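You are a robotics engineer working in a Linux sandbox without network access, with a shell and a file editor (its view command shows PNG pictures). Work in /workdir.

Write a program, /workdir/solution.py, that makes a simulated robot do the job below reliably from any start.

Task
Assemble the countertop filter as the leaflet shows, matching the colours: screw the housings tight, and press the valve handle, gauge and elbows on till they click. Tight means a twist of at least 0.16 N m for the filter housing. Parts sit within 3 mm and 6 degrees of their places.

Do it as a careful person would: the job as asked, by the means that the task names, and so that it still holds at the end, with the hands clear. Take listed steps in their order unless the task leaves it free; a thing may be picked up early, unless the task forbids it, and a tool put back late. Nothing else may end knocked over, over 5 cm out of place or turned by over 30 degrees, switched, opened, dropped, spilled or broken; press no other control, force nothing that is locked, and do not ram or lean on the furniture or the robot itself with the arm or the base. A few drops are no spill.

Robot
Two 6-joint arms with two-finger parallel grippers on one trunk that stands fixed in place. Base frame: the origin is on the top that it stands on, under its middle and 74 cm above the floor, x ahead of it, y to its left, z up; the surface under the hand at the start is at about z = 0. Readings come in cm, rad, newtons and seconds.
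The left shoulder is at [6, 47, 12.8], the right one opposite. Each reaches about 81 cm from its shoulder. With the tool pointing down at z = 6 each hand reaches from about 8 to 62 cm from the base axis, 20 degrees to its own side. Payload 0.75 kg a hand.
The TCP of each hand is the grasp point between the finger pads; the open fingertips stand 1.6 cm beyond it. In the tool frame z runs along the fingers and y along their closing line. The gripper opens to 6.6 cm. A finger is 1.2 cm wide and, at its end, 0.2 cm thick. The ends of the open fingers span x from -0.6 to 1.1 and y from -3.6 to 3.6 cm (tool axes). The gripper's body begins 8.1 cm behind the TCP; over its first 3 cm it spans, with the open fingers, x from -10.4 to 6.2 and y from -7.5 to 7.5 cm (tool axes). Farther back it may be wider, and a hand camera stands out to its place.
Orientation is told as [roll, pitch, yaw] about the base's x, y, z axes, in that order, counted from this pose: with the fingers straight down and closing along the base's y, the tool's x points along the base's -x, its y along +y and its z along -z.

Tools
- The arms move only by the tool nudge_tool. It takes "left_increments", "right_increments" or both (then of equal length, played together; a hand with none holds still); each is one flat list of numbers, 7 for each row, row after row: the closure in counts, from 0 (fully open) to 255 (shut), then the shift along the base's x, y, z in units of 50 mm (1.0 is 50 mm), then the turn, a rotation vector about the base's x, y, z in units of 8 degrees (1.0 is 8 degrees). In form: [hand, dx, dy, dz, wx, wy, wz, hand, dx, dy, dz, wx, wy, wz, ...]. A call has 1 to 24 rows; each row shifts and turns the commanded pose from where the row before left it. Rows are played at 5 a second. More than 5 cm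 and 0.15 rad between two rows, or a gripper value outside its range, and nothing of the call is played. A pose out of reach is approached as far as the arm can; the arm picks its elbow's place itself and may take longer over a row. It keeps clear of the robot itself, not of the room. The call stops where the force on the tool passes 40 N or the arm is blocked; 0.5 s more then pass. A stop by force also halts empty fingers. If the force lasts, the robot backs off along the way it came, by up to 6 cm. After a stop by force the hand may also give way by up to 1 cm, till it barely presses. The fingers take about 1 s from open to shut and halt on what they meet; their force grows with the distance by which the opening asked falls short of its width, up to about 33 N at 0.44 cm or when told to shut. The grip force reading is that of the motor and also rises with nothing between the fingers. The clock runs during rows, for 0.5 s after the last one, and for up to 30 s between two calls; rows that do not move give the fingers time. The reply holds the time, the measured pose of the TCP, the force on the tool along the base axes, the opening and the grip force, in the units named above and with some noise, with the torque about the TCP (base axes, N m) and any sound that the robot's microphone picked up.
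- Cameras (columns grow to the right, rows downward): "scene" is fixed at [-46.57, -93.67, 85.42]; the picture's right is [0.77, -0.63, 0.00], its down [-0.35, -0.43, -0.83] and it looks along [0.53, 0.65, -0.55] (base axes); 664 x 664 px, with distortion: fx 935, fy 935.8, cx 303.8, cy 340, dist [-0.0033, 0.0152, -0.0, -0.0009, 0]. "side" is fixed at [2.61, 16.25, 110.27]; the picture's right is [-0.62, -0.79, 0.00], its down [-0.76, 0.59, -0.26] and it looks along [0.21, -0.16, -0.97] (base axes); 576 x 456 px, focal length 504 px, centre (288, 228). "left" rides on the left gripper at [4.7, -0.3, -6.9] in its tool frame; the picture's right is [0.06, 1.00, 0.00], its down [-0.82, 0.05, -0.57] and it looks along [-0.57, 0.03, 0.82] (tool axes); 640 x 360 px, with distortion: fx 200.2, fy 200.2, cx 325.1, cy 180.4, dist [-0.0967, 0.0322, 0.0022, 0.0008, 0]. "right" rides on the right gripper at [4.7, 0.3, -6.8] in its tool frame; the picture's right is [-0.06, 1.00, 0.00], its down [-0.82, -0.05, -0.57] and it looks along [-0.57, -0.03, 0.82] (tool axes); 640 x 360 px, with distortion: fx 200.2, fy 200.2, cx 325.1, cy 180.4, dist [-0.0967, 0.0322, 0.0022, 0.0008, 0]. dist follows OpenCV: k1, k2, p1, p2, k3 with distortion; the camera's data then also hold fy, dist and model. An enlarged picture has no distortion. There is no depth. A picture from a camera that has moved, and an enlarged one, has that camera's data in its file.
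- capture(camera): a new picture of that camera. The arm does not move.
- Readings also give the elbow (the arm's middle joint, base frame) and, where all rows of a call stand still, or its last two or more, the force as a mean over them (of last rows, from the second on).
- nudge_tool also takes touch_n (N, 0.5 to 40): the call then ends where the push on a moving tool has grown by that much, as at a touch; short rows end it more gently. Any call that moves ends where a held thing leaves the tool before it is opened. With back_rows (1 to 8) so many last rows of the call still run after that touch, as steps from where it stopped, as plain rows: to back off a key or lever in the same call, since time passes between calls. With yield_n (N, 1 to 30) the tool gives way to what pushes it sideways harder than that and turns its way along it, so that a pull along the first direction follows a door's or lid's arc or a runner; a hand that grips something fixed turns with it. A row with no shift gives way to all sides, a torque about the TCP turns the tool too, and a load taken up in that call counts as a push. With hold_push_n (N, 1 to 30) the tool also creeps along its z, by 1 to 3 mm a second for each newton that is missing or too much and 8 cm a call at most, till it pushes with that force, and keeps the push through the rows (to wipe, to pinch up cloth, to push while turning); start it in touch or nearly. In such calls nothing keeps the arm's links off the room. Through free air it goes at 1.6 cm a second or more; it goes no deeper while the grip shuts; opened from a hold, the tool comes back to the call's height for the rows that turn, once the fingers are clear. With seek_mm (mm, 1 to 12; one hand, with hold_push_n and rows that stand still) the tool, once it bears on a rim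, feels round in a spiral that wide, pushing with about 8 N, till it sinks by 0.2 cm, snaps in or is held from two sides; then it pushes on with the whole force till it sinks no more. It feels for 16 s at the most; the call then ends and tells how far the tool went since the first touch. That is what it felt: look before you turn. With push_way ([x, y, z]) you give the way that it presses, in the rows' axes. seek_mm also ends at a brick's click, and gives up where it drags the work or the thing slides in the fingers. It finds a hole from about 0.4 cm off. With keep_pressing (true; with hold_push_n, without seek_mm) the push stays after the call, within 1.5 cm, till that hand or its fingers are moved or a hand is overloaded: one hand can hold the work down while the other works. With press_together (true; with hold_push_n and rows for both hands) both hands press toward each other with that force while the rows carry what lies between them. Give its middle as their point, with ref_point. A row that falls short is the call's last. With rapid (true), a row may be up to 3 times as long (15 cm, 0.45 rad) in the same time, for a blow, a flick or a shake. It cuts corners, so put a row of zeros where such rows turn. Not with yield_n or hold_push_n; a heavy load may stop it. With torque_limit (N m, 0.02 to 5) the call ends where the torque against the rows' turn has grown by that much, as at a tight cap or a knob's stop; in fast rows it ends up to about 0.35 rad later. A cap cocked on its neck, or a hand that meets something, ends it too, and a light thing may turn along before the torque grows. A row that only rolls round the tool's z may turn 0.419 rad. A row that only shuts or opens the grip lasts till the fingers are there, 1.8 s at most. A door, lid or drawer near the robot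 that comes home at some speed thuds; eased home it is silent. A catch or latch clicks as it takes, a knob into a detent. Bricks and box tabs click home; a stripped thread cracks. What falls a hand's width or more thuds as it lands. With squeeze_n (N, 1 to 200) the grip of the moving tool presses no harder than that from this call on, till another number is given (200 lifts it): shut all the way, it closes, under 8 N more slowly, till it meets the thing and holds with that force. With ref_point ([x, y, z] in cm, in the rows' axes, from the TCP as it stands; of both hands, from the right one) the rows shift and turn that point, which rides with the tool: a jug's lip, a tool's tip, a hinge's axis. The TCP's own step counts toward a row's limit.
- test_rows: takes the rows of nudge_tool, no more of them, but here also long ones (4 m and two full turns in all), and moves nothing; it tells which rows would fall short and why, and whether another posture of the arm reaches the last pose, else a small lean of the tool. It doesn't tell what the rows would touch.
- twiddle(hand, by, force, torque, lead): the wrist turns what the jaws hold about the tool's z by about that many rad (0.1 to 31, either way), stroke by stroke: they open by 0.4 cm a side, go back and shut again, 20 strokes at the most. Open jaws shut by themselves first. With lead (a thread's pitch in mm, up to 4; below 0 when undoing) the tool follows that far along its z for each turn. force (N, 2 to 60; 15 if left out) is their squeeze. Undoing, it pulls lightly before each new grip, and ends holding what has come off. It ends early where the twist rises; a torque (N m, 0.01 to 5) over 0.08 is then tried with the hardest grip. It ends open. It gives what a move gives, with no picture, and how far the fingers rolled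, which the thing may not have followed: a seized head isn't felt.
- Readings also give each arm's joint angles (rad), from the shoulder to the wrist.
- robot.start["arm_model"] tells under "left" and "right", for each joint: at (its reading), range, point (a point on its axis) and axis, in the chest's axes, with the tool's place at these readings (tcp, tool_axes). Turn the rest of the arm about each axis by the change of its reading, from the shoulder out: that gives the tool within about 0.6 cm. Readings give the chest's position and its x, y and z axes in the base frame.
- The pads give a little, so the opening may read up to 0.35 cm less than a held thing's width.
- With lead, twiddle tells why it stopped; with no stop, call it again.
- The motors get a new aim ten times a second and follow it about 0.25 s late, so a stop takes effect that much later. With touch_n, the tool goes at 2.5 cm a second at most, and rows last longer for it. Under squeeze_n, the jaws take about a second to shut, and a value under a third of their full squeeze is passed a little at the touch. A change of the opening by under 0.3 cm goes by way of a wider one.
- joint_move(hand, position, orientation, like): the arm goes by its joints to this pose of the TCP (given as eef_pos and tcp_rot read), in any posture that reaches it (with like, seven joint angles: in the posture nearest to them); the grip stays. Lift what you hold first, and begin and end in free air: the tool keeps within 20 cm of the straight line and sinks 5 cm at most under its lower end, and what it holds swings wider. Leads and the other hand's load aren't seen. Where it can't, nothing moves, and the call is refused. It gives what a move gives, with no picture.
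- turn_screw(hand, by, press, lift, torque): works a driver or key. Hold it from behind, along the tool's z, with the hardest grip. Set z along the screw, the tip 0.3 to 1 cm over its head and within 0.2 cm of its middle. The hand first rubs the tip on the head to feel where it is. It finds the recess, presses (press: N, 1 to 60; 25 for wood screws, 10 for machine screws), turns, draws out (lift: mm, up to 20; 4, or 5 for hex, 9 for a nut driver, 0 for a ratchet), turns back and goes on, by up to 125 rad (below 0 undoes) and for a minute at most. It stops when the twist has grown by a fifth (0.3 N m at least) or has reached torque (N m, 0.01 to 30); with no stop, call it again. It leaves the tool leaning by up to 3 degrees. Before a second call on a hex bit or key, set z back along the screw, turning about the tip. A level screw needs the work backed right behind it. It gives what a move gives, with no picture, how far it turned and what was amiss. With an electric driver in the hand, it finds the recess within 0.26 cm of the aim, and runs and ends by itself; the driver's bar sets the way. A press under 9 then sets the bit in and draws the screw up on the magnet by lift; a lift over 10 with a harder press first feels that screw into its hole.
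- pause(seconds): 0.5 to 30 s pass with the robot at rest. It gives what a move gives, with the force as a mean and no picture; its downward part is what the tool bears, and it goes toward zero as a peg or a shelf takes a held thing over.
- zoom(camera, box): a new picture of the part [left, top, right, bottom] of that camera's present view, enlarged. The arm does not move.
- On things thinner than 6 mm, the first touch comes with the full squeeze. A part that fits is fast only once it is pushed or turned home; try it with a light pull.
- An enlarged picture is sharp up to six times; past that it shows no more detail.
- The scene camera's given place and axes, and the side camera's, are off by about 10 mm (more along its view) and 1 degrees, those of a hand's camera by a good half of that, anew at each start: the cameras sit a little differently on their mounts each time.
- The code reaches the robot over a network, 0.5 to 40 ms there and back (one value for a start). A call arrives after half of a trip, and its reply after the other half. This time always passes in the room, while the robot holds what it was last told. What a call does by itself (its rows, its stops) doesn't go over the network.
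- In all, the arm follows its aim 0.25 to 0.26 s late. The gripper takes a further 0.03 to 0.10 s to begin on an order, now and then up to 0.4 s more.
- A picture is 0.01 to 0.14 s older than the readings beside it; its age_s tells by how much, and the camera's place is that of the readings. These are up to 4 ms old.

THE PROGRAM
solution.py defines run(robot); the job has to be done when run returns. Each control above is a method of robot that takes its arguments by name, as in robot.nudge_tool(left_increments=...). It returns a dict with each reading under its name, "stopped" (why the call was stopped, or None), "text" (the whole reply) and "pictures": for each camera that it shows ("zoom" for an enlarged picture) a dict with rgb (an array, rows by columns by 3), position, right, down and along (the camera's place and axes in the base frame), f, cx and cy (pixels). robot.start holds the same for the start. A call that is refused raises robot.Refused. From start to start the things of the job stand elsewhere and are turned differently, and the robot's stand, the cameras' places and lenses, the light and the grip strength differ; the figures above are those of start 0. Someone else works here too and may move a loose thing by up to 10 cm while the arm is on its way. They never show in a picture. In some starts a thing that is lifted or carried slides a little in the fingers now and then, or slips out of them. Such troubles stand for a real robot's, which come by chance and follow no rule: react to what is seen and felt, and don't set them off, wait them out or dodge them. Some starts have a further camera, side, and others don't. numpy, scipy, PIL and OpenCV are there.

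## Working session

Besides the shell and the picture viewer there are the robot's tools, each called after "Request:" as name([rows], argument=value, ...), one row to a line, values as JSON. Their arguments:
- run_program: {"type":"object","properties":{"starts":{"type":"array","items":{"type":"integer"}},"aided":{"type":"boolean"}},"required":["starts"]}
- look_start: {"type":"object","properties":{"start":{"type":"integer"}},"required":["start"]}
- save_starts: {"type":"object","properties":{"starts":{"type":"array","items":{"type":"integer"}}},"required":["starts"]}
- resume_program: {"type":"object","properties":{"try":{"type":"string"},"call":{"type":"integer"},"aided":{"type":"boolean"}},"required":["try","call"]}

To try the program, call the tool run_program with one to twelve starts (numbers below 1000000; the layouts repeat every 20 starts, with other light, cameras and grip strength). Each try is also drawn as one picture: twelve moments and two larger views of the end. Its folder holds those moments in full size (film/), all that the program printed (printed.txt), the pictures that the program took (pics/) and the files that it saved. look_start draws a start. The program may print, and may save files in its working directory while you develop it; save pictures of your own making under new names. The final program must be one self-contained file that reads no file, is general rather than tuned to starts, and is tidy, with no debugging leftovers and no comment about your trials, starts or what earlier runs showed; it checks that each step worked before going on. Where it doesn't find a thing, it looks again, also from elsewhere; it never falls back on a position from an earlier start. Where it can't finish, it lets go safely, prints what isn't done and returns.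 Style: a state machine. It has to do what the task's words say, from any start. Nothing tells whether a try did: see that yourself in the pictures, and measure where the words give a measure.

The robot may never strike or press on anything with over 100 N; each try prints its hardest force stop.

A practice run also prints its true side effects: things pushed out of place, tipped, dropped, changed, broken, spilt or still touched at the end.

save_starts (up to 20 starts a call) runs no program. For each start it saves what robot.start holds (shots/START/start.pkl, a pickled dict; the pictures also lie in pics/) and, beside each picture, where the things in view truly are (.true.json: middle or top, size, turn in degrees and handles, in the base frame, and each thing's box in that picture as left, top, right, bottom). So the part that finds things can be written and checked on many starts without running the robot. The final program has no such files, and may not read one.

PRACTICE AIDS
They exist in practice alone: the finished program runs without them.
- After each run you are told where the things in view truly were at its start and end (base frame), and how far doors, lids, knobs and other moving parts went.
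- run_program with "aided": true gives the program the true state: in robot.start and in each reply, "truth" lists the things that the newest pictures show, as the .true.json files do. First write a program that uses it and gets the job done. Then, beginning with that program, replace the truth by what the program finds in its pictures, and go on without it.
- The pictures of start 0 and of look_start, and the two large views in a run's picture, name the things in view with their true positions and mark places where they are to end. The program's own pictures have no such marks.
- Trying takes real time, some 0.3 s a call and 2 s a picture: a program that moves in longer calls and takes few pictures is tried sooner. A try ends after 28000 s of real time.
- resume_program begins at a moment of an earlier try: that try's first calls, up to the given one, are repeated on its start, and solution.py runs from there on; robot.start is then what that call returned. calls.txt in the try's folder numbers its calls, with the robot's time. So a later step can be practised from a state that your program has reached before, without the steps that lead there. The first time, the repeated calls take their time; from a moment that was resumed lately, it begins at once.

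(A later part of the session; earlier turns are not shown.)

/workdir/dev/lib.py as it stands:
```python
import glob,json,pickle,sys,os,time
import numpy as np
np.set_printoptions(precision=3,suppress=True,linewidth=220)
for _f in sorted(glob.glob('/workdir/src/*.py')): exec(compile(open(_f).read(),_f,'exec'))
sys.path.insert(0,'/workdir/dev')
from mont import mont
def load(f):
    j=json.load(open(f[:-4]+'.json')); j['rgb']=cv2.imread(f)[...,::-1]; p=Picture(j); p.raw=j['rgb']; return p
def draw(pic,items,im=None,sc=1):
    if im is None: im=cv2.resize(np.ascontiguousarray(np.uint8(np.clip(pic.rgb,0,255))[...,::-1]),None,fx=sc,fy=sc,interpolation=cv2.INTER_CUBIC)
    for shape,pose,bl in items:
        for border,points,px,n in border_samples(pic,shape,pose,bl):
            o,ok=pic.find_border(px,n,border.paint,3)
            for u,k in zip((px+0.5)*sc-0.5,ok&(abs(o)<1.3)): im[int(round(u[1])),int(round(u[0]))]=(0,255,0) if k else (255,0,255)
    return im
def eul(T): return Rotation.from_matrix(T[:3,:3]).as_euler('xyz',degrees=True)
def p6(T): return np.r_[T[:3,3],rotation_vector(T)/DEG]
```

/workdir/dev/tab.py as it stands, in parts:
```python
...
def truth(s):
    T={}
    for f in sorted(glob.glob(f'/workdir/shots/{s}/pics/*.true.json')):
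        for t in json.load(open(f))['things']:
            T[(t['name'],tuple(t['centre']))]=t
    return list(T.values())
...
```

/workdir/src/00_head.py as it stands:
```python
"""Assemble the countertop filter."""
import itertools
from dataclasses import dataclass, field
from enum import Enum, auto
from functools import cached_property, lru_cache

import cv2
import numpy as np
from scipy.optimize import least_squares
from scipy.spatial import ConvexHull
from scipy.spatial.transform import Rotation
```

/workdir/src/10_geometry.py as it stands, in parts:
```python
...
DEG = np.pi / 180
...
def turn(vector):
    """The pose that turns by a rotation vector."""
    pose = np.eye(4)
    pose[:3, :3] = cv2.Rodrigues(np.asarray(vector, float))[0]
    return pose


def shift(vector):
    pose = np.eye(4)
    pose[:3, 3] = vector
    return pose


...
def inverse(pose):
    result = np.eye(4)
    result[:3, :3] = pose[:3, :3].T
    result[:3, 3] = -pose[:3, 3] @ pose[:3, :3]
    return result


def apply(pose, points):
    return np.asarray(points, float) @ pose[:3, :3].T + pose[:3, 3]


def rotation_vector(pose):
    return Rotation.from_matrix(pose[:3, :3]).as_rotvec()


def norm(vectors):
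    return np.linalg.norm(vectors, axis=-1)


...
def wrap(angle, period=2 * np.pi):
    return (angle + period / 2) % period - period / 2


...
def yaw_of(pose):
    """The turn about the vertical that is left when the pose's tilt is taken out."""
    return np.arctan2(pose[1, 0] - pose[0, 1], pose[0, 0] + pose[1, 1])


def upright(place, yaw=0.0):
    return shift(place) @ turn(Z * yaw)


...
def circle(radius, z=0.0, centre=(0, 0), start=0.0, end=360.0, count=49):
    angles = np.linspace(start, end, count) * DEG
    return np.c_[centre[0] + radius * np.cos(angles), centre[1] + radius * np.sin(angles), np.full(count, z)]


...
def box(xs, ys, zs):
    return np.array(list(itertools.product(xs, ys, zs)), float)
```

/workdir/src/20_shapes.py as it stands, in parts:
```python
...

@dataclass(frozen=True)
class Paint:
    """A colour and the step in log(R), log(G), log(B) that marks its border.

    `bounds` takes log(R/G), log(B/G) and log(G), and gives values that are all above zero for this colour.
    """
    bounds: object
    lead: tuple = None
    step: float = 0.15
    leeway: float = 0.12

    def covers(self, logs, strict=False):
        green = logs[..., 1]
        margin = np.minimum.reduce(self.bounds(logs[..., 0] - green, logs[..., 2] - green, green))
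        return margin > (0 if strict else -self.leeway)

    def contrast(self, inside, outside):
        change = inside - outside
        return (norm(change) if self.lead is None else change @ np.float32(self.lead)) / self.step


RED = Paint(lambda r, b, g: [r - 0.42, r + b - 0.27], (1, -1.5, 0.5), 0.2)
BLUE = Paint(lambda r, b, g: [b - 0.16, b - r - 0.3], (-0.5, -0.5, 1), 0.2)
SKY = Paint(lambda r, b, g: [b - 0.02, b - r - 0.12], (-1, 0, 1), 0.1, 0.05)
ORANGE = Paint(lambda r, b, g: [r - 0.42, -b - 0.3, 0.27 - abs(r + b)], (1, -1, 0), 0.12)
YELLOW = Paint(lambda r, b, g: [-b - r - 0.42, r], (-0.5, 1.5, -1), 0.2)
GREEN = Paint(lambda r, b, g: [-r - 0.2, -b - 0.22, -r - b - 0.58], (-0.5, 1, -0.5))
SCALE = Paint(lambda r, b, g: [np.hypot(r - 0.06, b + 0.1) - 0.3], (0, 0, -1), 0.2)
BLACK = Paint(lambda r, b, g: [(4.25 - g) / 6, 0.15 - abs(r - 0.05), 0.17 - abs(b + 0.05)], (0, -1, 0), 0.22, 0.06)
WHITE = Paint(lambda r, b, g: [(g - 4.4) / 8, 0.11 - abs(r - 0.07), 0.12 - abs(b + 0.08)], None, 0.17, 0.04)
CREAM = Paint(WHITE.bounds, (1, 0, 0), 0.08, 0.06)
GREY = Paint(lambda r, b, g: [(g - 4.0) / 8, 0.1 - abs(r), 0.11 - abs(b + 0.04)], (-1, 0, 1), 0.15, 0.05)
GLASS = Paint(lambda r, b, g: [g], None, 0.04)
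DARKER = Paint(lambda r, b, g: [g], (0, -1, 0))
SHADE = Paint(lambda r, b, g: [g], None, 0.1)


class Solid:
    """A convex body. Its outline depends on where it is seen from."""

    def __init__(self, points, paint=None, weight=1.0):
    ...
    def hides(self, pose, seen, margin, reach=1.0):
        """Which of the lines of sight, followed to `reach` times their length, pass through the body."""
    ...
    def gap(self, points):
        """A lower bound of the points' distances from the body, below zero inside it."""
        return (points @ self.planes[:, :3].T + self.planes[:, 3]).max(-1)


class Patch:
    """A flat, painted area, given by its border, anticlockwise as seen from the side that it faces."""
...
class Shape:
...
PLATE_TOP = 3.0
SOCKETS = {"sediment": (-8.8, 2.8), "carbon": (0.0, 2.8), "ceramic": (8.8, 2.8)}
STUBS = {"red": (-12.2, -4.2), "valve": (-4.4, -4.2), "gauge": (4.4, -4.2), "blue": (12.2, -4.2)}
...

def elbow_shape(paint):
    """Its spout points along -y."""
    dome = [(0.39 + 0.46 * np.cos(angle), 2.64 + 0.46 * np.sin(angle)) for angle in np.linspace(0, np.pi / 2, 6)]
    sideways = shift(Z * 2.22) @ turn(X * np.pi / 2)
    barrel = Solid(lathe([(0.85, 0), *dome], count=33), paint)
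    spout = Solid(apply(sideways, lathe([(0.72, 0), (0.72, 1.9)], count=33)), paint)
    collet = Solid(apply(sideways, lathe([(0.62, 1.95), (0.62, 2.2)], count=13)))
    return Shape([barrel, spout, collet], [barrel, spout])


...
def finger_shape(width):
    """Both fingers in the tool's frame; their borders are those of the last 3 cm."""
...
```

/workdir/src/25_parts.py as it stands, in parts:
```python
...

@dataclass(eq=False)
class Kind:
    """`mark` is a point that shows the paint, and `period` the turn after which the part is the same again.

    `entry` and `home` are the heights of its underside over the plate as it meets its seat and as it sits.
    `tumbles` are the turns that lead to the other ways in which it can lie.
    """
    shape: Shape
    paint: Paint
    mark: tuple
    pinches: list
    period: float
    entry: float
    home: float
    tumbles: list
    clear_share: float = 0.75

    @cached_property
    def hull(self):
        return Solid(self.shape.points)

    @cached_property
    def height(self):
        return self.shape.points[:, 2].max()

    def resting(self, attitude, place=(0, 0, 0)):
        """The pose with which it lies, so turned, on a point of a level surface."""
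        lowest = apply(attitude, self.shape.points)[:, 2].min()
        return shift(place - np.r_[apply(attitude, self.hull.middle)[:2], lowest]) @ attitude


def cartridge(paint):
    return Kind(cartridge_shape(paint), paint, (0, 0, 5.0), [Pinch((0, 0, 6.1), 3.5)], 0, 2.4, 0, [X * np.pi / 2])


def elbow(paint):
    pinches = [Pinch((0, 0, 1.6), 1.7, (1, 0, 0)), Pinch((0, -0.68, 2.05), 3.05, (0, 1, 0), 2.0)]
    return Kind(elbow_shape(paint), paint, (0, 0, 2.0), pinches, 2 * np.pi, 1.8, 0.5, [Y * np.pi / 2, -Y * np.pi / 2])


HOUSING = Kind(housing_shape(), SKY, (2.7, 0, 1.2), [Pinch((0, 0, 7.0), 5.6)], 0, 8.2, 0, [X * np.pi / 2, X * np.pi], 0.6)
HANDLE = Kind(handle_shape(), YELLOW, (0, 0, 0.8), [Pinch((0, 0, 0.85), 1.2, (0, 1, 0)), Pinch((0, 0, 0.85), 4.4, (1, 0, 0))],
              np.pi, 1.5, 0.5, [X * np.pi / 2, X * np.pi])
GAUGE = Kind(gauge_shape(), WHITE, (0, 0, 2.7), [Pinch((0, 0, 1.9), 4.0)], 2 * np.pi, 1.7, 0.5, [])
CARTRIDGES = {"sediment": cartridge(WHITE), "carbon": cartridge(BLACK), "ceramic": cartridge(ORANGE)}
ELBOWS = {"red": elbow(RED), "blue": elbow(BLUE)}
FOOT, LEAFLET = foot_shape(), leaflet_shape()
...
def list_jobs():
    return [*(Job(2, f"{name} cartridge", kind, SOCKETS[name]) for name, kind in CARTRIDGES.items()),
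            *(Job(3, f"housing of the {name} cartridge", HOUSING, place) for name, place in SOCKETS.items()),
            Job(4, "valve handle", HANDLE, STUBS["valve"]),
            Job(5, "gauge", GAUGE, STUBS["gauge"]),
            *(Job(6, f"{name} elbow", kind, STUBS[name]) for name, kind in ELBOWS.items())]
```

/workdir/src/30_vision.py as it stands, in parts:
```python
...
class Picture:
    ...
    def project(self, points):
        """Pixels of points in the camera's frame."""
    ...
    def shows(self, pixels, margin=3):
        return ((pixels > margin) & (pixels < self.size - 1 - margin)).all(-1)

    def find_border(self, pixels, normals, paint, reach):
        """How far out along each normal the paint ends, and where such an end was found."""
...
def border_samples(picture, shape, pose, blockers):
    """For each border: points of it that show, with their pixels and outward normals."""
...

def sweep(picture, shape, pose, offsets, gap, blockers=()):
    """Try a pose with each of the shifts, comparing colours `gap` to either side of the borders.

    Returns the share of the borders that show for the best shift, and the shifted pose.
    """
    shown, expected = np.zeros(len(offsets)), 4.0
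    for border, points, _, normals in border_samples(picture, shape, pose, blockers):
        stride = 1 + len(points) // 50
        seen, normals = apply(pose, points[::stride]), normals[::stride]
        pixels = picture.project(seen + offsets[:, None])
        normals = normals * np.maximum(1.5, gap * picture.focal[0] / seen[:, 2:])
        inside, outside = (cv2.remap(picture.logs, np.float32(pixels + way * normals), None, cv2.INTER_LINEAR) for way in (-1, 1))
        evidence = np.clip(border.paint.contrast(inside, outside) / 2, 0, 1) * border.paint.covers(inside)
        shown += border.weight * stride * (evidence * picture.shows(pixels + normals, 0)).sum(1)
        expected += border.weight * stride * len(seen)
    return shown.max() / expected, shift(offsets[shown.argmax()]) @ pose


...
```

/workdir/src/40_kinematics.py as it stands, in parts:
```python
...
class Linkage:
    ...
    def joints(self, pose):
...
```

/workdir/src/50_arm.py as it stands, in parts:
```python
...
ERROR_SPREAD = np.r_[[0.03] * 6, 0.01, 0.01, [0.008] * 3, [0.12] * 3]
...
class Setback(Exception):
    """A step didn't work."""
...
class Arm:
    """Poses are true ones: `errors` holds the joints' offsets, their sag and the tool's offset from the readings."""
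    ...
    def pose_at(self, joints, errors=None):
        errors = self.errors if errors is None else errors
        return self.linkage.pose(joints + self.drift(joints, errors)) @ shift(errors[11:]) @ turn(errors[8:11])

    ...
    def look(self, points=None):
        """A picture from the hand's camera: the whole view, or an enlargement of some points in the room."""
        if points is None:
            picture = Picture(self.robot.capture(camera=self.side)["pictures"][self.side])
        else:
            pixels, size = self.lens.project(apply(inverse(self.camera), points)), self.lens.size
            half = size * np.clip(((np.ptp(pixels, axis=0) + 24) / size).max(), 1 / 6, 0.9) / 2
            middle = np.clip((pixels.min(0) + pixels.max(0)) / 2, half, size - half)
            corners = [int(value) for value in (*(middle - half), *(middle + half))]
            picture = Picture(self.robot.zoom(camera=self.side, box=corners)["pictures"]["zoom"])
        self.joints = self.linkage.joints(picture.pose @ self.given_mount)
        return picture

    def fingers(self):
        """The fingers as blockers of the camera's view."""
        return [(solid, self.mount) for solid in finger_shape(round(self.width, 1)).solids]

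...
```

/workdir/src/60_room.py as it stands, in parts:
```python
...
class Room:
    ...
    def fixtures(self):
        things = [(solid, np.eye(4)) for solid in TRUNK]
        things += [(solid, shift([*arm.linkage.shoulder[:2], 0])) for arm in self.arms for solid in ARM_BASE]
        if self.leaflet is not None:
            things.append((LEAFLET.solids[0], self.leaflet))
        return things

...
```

View /workdir/v/a.png

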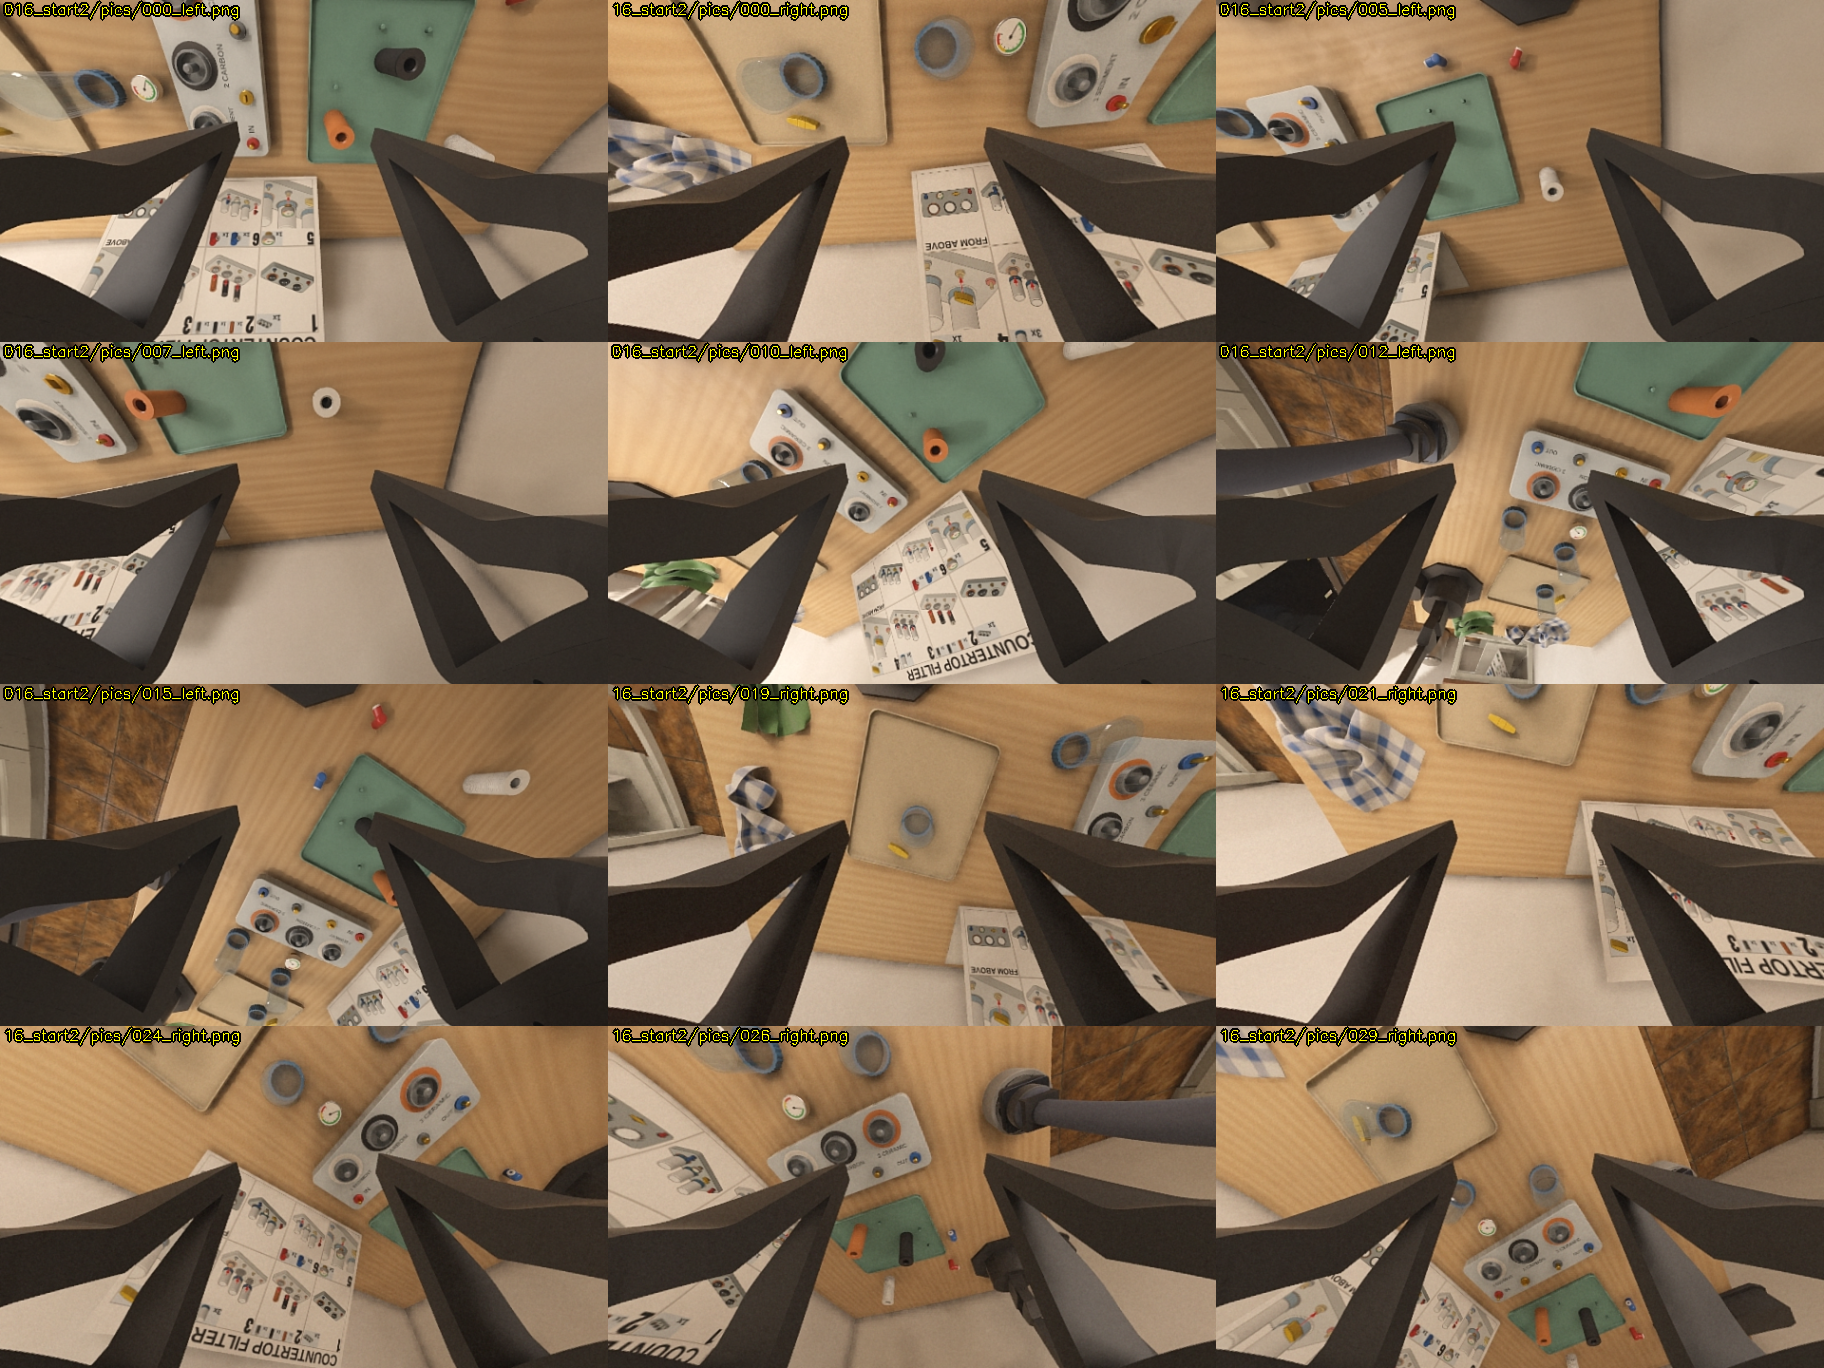

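```bash
cd /workdir && python3 - <<'E'
s=open('src/50_arm.py').read()
a=s.index('    def fingers(self)')
s=s[:a].rstrip()+'\n'
s=s.replace('''        self.joints = self.linkage.joints(picture.pose @ self.given_mount)
        return picture
''','''        self.joints = self.linkage.joints(picture.pose @ self.given_mount)
        return View(self, picture, self.joints, round(self.width, 1))
''').replace('"""A picture from the hand\'s camera: the whole view, or','"""A view from the hand\'s camera: all of it, or')
s+='''

@dataclass(eq=False)
class View:
    """A picture with the arm's state. Its methods take and give poses in the room."""
    arm: Arm
    picture: Picture
    joints: np.ndarray
    width: float

    @property
    def camera(self):
        return self.arm.pose_at(self.joints) @ inverse(self.arm.mount)

    def blockers(self, things):
        to_camera = inverse(self.camera)
        return ([(solid, self.arm.mount) for solid in finger_shape(self.width).solids]
                + [(solid, to_camera @ pose) for solid, pose in things])

    def fit(self, shape, guess, things=(), prior=None, **options):
        camera = self.camera
        prior = inverse(camera) @ (guess if prior is None else prior)
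        fit = fit_shape(self.picture, shape, inverse(camera) @ guess, prior, self.blockers(things), **options)
        return replace(fit, pose=camera @ fit.pose)

    def sweep(self, shape, pose, offsets, gap, things=()):
        camera = self.camera
        fit = sweep(self.picture, shape, inverse(camera) @ pose, offsets @ camera[:3, :3], gap, self.blockers(things))
        return replace(fit, pose=camera @ fit.pose)

    def marks(self, points, mask, things=()):
        """The indices of the points that are in plain view and on a mask of the picture."""
        seen = apply(inverse(self.camera), points)
        pixels = self.picture.project(seen)
        keep = np.flatnonzero(self.picture.shows(pixels) & (seen[:, 2] > 3))
        keep = keep[mask[tuple(np.rint(pixels[keep, ::-1]).astype(int).T)]]
        for solid, place in self.blockers(things):
            keep = keep[~solid.hides(place, seen[keep], 0.1)]
        return keep
'''
open('src/50_arm.py','w').write(s)
s=open('src/00_head.py').read().replace("dataclass, field","dataclass, field, replace")
open('src/00_head.py','w').write(s)
s=open('src/30_vision.py').read()
a=s.index('def sweep(')
s=s[:a]+'''@dataclass
class Fit:
    """A pose, with the amount of border that should show at it and the amount that does."""
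    pose: np.ndarray
    shown: float = 0.0
    expected: float = 0.0
    covariance: np.ndarray = field(default_factory=lambda: np.eye(6))

    @property
    def share(self):
        return self.shown / (self.expected + 4)

    @property
    def merit(self):
        return self.shown - 0.45 * self.expected

    def doubt(self, point):
        """The standard error across z of a point of the shape."""
        rates = np.c_[np.cross(point, [X, Y]), [X, Y]]
        return np.sqrt(np.trace(rates @ self.covariance @ rates.T))


def best_of(fits):
    return max(fits, key=lambda fit: fit.merit + 20 * fit.share, default=Fit(np.eye(4)))


def sweep(picture, shape, pose, offsets, gap, blockers=()):
    """Find the best shift of a pose, comparing colours `gap` to either side of the borders."""
    shown, expected = np.zeros(len(offsets)), 0.0
    for border, points, _, normals in border_samples(picture, shape, pose, blockers):
        stride = 1 + len(points) // 50
        seen, normals = apply(pose, points[::stride]), normals[::stride]
        pixels = picture.project(np.float32(seen + offsets[:, None]))
        normals = normals * np.maximum(1.5, gap * picture.focal[0] / seen[:, 2:])
        inside, outside = (cv2.remap(picture.logs, np.float32(pixels + way * normals), None, cv2.INTER_LINEAR) for way in (-1, 1))
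        evidence = np.clip(border.paint.contrast(inside, outside) / 2, 0, 1) * border.paint.covers(inside)
        shown += border.weight * stride * (evidence * picture.shows(pixels + normals, 0)).sum(1)
        expected += border.weight * stride * len(seen)
    return Fit(shift(offsets[shown.argmax()]) @ pose, shown.max(), expected)


def match_borders(picture, shape, pose, blockers, reach):
    """For each border point that is found: the point, the plane of sight through it, its weight and its spread."""
    found, expected = [np.empty((0, 8))], 0.0
    for border, points, pixels, normals in border_samples(picture, shape, pose, blockers):
        scale = picture.focal[0] / np.median(apply(pose, points)[:, 2])
        span = np.clip(reach * scale, max(2, 0.05 * scale), 60)
        offsets, valid = picture.find_border(pixels, normals, border.paint, span)
        expected += border.weight * len(points)
        if valid.any():
            pixels, normals = (pixels + offsets[:, None] * normals)[valid], normals[valid]
            rays = picture.rays(pixels)
            planes = np.cross(rays, picture.rays(pixels + np.c_[normals[:, 1], -normals[:, 0]]))
            planes /= (planes * picture.rays(pixels + normals)).sum(1)[:, None]
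            found.append(np.c_[points[valid], planes, np.tile([border.weight, span / 3], (len(rays), 1))])
    return np.vstack(found), expected


def fit_shape(picture, shape, guess, prior, blockers=(), reach=0.5, slack=(0.1, 0.1, 0.1, 2, 2, 2)):
    """Refine a shape's pose in the camera's frame.

    `reach` is how far off the guess may look, `slack` how far the pose may turn about and
    shift along the shape's own axes from `prior`.
    """
    pose, stiffness = guess, 1 / np.square(slack)
    for narrowing in (1, 0.7, 0.45, 0.25, 0.12, 0, 0):
        found, expected = match_borders(picture, shape, pose, blockers, narrowing * reach)
        if len(found) < 10:
            return Fit(guess, 0.0, expected)
        points, planes, trust, spread = found[:, :3], found[:, 3:6], found[:, 6], found[:, 7]
        for _ in range(4):
            seen = apply(pose, points)
            errors = (planes * seen).sum(1) / seen[:, 2]
            rates = planes @ pose[:3, :3] / seen[:, 2:]
            rates = np.c_[np.cross(points, rates), rates]
            weights = trust / (1 + (errors / spread) ** 2) ** 2 / (2 * spread) ** 2
            drift = inverse(prior) @ pose
            covariance = np.linalg.inv(rates.T @ (rates * weights[:, None]) + np.diag(stiffness))
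            step = -covariance @ (rates.T @ (weights * errors) + stiffness * np.r_[rotation_vector(drift), drift[:3, 3]])
            pose = pose @ shift(step[3:]) @ turn(step[:3])
    return Fit(pose, trust[abs(errors) < 1.8 * spread].sum(), expected, covariance)
'''
open('src/30_vision.py','w').write(s)
s=open('src/25_parts.py').read()
s=s.replace("    clear_share: float = 0.75\n","    clear_share: float = 0.75\n    sketch: Shape = None\n")
s=s.replace("2 * np.pi, 1.7, 0.5, [])","2 * np.pi, 1.7, 0.5, [], sketch=gauge_sketch())")
s=s.replace("in which it can lie.\n","in which it can lie. A `sketch` stands in\n    for a shape whose borders are too fine to be seen from afar.\n")
open('src/25_parts.py','w').write(s)
s=open('src/20_shapes.py').read()
s=s.replace('''def elbow_shape''','''def gauge_sketch():
    return Shape([], [Patch(circle(1.95, 2.75), WHITE, 0.5), Patch(circle(1.75, 2.72, start=60, end=205), GREENER, 2)])


def elbow_shape''')
import re
s=re.sub(r"GREEN = Paint.*","GREENER = Paint(lambda r, b, g: [-r - b - 0.16], (-1, 1, 0), 0.06, 0)",s)
open('src/20_shapes.py','w').write(s)
E
cat > src/70_search.py <<'E'


# ---------------------------------------------------------------------------
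# Finding things
# ---------------------------------------------------------------------------

TABLE_X, TABLE_Y = (0, 66), (-64, 60)


def grid(reach, step, heights=(0,)):
    steps = np.arange(-reach, reach + 1e-6, step)
    return box(steps, steps, heights)


def table_points(step):
    return np.stack(np.meshgrid(np.arange(*TABLE_X, step), np.arange(*TABLE_Y, step), [0.0], indexing="ij"), -1).reshape(-1, 3)


def find_mount(arm, views):
    """How the camera sits on the hand, from the fingertips in its pictures."""
    shape, fits = finger_shape(views[0].width), []
    for view in views:
        guess = sweep(view.picture, shape, arm.given_mount, grid(1.8, 0.2, np.arange(-2.4, 2.5, 0.3)), 0.12).pose
        fits.append(fit_shape(view.picture, shape, guess, guess, reach=0.3, slack=(0.008, 0.008, 0.008, 1, 1, 1)))
    fits = [fit for fit in fits if fit.share > 0.6]
    if not fits:
        raise Setback(f"the {arm.side} camera doesn't show its fingers")
    return min(fits, key=lambda fit: sum(norm((fit.pose - other.pose)[:3, 3]) for other in fits)).pose


def blobs(view, paint, height):
    """Where the patches of a paint lie, if they are at a given height."""
    _, _, stats, middles = cv2.connectedComponentsWithStats(np.uint8(paint.covers(view.picture.logs, strict=True)))
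    largest = [index for index in 1 + np.argsort(-stats[1:, cv2.CC_STAT_AREA])[:12] if stats[index, cv2.CC_STAT_AREA] > 12]
    if not largest:
        return []
    camera = view.camera
    rays = view.picture.rays(middles[largest]) @ camera[:3, :3].T
    return [camera[:3, 3] + ray * (height - camera[2, 3]) / ray[2] for ray in rays if ray[2] < -0.3]


def find_foot(views):
    """Try each pair of coloured patches that are as far apart as two of the foot's marks."""
    marks = {RED: STUBS["red"], BLUE: STUBS["blue"], YELLOW: STUBS["valve"], ORANGE: SOCKETS["ceramic"]}
    fits = []
    for view in views:
        found, rough = {paint: blobs(view, paint, PLATE_TOP + 0.4) for paint in marks}, []
        for one, other in itertools.combinations(marks, 2):
            span = complex(*marks[other]) - complex(*marks[one])
            for here, there in itertools.product(found[one], found[other]):
                ratio = complex(*(there - here)[:2]) / span
                if abs(abs(ratio) - 1) < 0.12:
                    middle = np.r_[np.add(marks[one], marks[other]) / 2, 0.4]
                    guess = upright((here + there) / 2, np.angle(ratio)) @ shift(-middle)
                    rough.append(view.sweep(FOOT, guess, grid(0.4, 0.4), 0.4))
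        if rough:
            fits.append(view.fit(FOOT, best_of(rough).pose, reach=1.0))
    fit = best_of(fits)
    return fit.pose if fit.share > 0.4 and fit.shown > 100 else None


def track_foot(view, guess, things=()):
    """Fit the foot to a view, from a guess that may be a few cm off."""
    rough = best_of(view.sweep(FOOT, guess @ turn(Z * yaw * DEG), grid(3.6, 0.4), 0.4, things) for yaw in (-5, 0, 5))
    return view.fit(FOOT, view.fit(FOOT, rough.pose, things, reach=1.4).pose, things, reach=0.5)


def calibrate(arms, sightings):
    """Set the arms' errors so that all their sightings of the foot agree on one level pose, and return that."""
    floor = np.diag(np.square([0.003] * 3 + [0.08] * 3))
    notes = [(view, inverse(view.arm.pose_at(view.joints)) @ fit.pose, np.linalg.inv(np.linalg.cholesky(fit.covariance + floor)))
             for view, fit in sightings]

    def unpack(values):
        return upright([*values[:2], PLATE_TOP], values[2]), dict(zip(arms, values[3:].reshape(len(arms), -1)))

    def misfits(values):
        foot, errors = unpack(values)
        gaps = [inverse(view.arm.pose_at(view.joints, errors[view.arm]) @ seen) @ foot for view, seen, _ in notes]
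        return np.concatenate([weights @ np.r_[rotation_vector(gap), gap[:3, 3]] for gap, (_, _, weights) in zip(gaps, notes)]
                              + [each / ERROR_SPREAD for each in errors.values()])

    guess = best_of(fit for _, fit in sightings).pose
    start = np.concatenate([guess[:2, 3], [yaw_of(guess)], *(arm.errors for arm in arms)])
    foot, errors = unpack(least_squares(misfits, start, loss="soft_l1", f_scale=2, x_scale="jac", max_nfev=40).x)
    for arm in arms:
        arm.errors = errors[arm]
    return foot


def find_leaflet(views):
    middle = np.array([52.0, -8.0, 0.0])
    rough = best_of(view.sweep(LEAFLET, upright(middle + place, yaw * DEG), grid(5, 0.7), 0.6)
                    for view in views for place in box((-4, 4), (-9, 0, 9), [0]) for yaw in (-4, 0, 4))
    fit = best_of(view.fit(LEAFLET, rough.pose, reach=1.5, slack=(0.005, 0.005, 0.1, 2, 2, 0.2)) for view in views)
    return fit.pose if fit.share > 0.3 else None


def attitudes(kind, tumbled, step):
    """The ways in which a part can be turned as it rests: upright, or tumbled."""
    if tumbled:
        return [turn(Z * yaw) @ turn(tumble) for tumble in kind.tumbles for yaw in np.arange(0, 2 * np.pi, step)]
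    return [turn(Z * yaw) for yaw in np.arange(0, kind.period or step, step)]


def resting_slack(pose, shifts):
    """The slack of a resting part: it turns freely about the vertical, and tips but little."""
    return np.r_[np.where(abs(pose[2, :3]) > 0.7, 0.3, 0.03), np.where(abs(pose[2, :3]) > 0.7, 0.35, shifts)]


def propose(view, kind, tumbled, things, floor):
    """A few poses at which a view may show a part that rests at the height of `floor`."""
    step, camera = (0.3 if kind.height < 4 else 0.4), view.camera[:3, 3]
    places = table_points(step) + Z * floor
    places = places[norm(places[:, :2] - camera[:2]) < 1.1 * camera[2] + 4]
    mask = cv2.dilate(np.uint8(kind.paint.covers(view.picture.logs, strict=True)), np.ones((3, 3))) > 0
    rough = []
    for attitude in attitudes(kind, tumbled, 15 * DEG):
        rest = kind.resting(attitude)
        marked = places[view.marks(places + apply(rest, kind.mark), mask, things)]
        tiles = np.unique(marked // 8, axis=0, return_inverse=True)[1].ravel()
        for tile in np.unique(tiles):
            middle = marked[tiles == tile].mean(0)
            rough.append(view.sweep(kind.sketch or kind.shape, shift(middle) @ rest, marked[tiles == tile] - middle, 0.6 * step, things))
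    return [fit.pose for fit in distinct(kind, [fit for fit in rough if fit.share > 0.3], 4)]


def distinct(kind, fits, count):
    """The best fits that don't overlap."""
    chosen = []
    while fits and len(chosen) < count:
        chosen.append(best_of(fits))
        taken = apply(chosen[-1].pose, kind.hull.middle)
        fits = [fit for fit in fits if norm(apply(fit.pose, kind.hull.middle) - taken) > 0.8 * kind.hull.radius]
    return chosen


def confirm(views, kind, pose, things):
    """Fit a proposed part in the view that shows it best, and count its borders in all the views."""
    shape, slack = kind.sketch or kind.shape, resting_slack(pose, 0.6)
    views = [view for view in views if norm((view.camera - pose)[:2, 3]) < 1.3 * view.camera[2, 3] + 4]
    pose = best_of(view.fit(shape, pose, things, reach=0.45, slack=slack) for view in views).pose
    fits = [view.fit(shape, pose, things, reach=0.3, slack=(0.02, 0.02, 0.02, 0.25, 0.25, 0.25)) for view in views]
    weights = [0.1 + fit.share for fit in fits]
    return Fit(pose, np.dot(weights, [fit.shown for fit in fits]), np.dot(weights, [fit.expected for fit in fits]))


def find_parts(views, kind, things, tumbled=False, floor=0.2):
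    """Where the views show parts of a kind, the surest first."""
    poses = []
    for view in views:
        for pose in propose(view, kind, tumbled, things, floor):
            if all(abs(pose - other).max() > 0.5 for other in poses):
                poses.append(pose)
    return distinct(kind, [confirm(views, kind, pose, things) for pose in poses], 5)
E
cat > dev/off.py <<'E'
from lib import *
from tab import truth
NAMES={'sediment cartridge':CARTRIDGES['sediment'],'carbon cartridge':CARTRIDGES['carbon'],'ceramic cartridge':CARTRIDGES['ceramic'],'filter housing':HOUSING,'valve handle':HANDLE,'pressure gauge':GAUGE,'red elbow':ELBOWS['red'],'blue elbow':ELBOWS['blue']}
class Fake:
    def __init__(s,n): s.start=pickle.load(open(f'/workdir/shots/{n%20}/start.pkl','rb'))
def setup(run,count=6):
    n=int(run.split('start')[1]); rb=Fake(n)
    if os.path.exists(f'/workdir/runs/{run}/start.pkl'): rb.start=pickle.load(open(f'/workdir/runs/{run}/start.pkl','rb'))
    arms=[Arm(rb,h) for h in('left','right')]; views=[]
    for a in arms:
        V=[]
        for f in sorted(glob.glob(f'/workdir/runs/{run}/pics/*_{a.side}.png'))[:count]:
            p=load(f); V.append(View(a,p,a.linkage.joints(p.pose@a.given_mount),6.6))
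        a.mount=find_mount(a,V); views+=V
    return n,arms,views
def show(view,items,things=()):
    c=inverse(view.camera); return draw(view.picture,[(s,c@T,view.blockers(things)) for s,T in items])
E
cat > dev/t9.py <<'E'
from off import *
for run in sys.argv[1:]:
    t0=time.time(); n,arms,views=setup(run); TT=truth(n%20); room=Room(arms,list_jobs()); t1=time.time()
    F=find_foot(views); t2=time.time(); S=[(v,track_foot(v,F)) for v in views]; print(run,[(round(f.share,2),round(f.shown)) for v,f in S])
    room.foot=calibrate(arms,[s for s in S if s[1].share>0.55 and s[1].shown>80]); t3=time.time()
    t=[t for t in TT if t['name']=='filter foot'][0]; print(' foot',room.foot[:2,3]-t['centre'][:2],wrap(yaw_of(room.foot)/DEG-t['yaw'],360).round(1),*[(a.errors[:6]/DEG).round(1) for a in arms])
    room.leaflet=L=find_leaflet(views); t=[t for t in TT if t['name']=='filter leaflet'][0]; print(' leaflet',apply(L,[9.65,0,0])[:2]-t['centre'][:2],(yaw_of(L)/DEG-t['yaw']-90).round(1),np.diff([t0,t1,t2,t3,time.time()]).round(1))
    things=room.fixtures()+[(FOOT.borders[0],room.foot)]+[(s,room.foot) for s in FOOT.solids]
    for name,kind in NAMES.items():
        t0=time.time(); R=find_parts(views,kind,things); o=[]
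        for f in R:
            c=apply(f.pose,kind.hull.middle); t=min((t for t in TT if t['name']==name),key=lambda t:norm(c-t['centre'])); d=c-t['centre']
            o.append(f"{f.share:.2f}/{f.shown:.0f} "+(f"{d.round(1)}"+(f" {wrap(yaw_of(f.pose)-t['yaw']*DEG,kind.period)/DEG:.0f}" if kind.period else '') if norm(d)<1.5 else f"FALSE{c[:2].round()}"))
        print('  ',name[:8],f'{time.time()-t0:.1f}s',' | '.join(o))
E
cd dev; python3 t9.py 016_start0 016_start1 016_start2 016_start3
```

```text
Still running in the background as job /tmp/bash_jobs.1000/5b9cd73ad98d (pid 2522).
```

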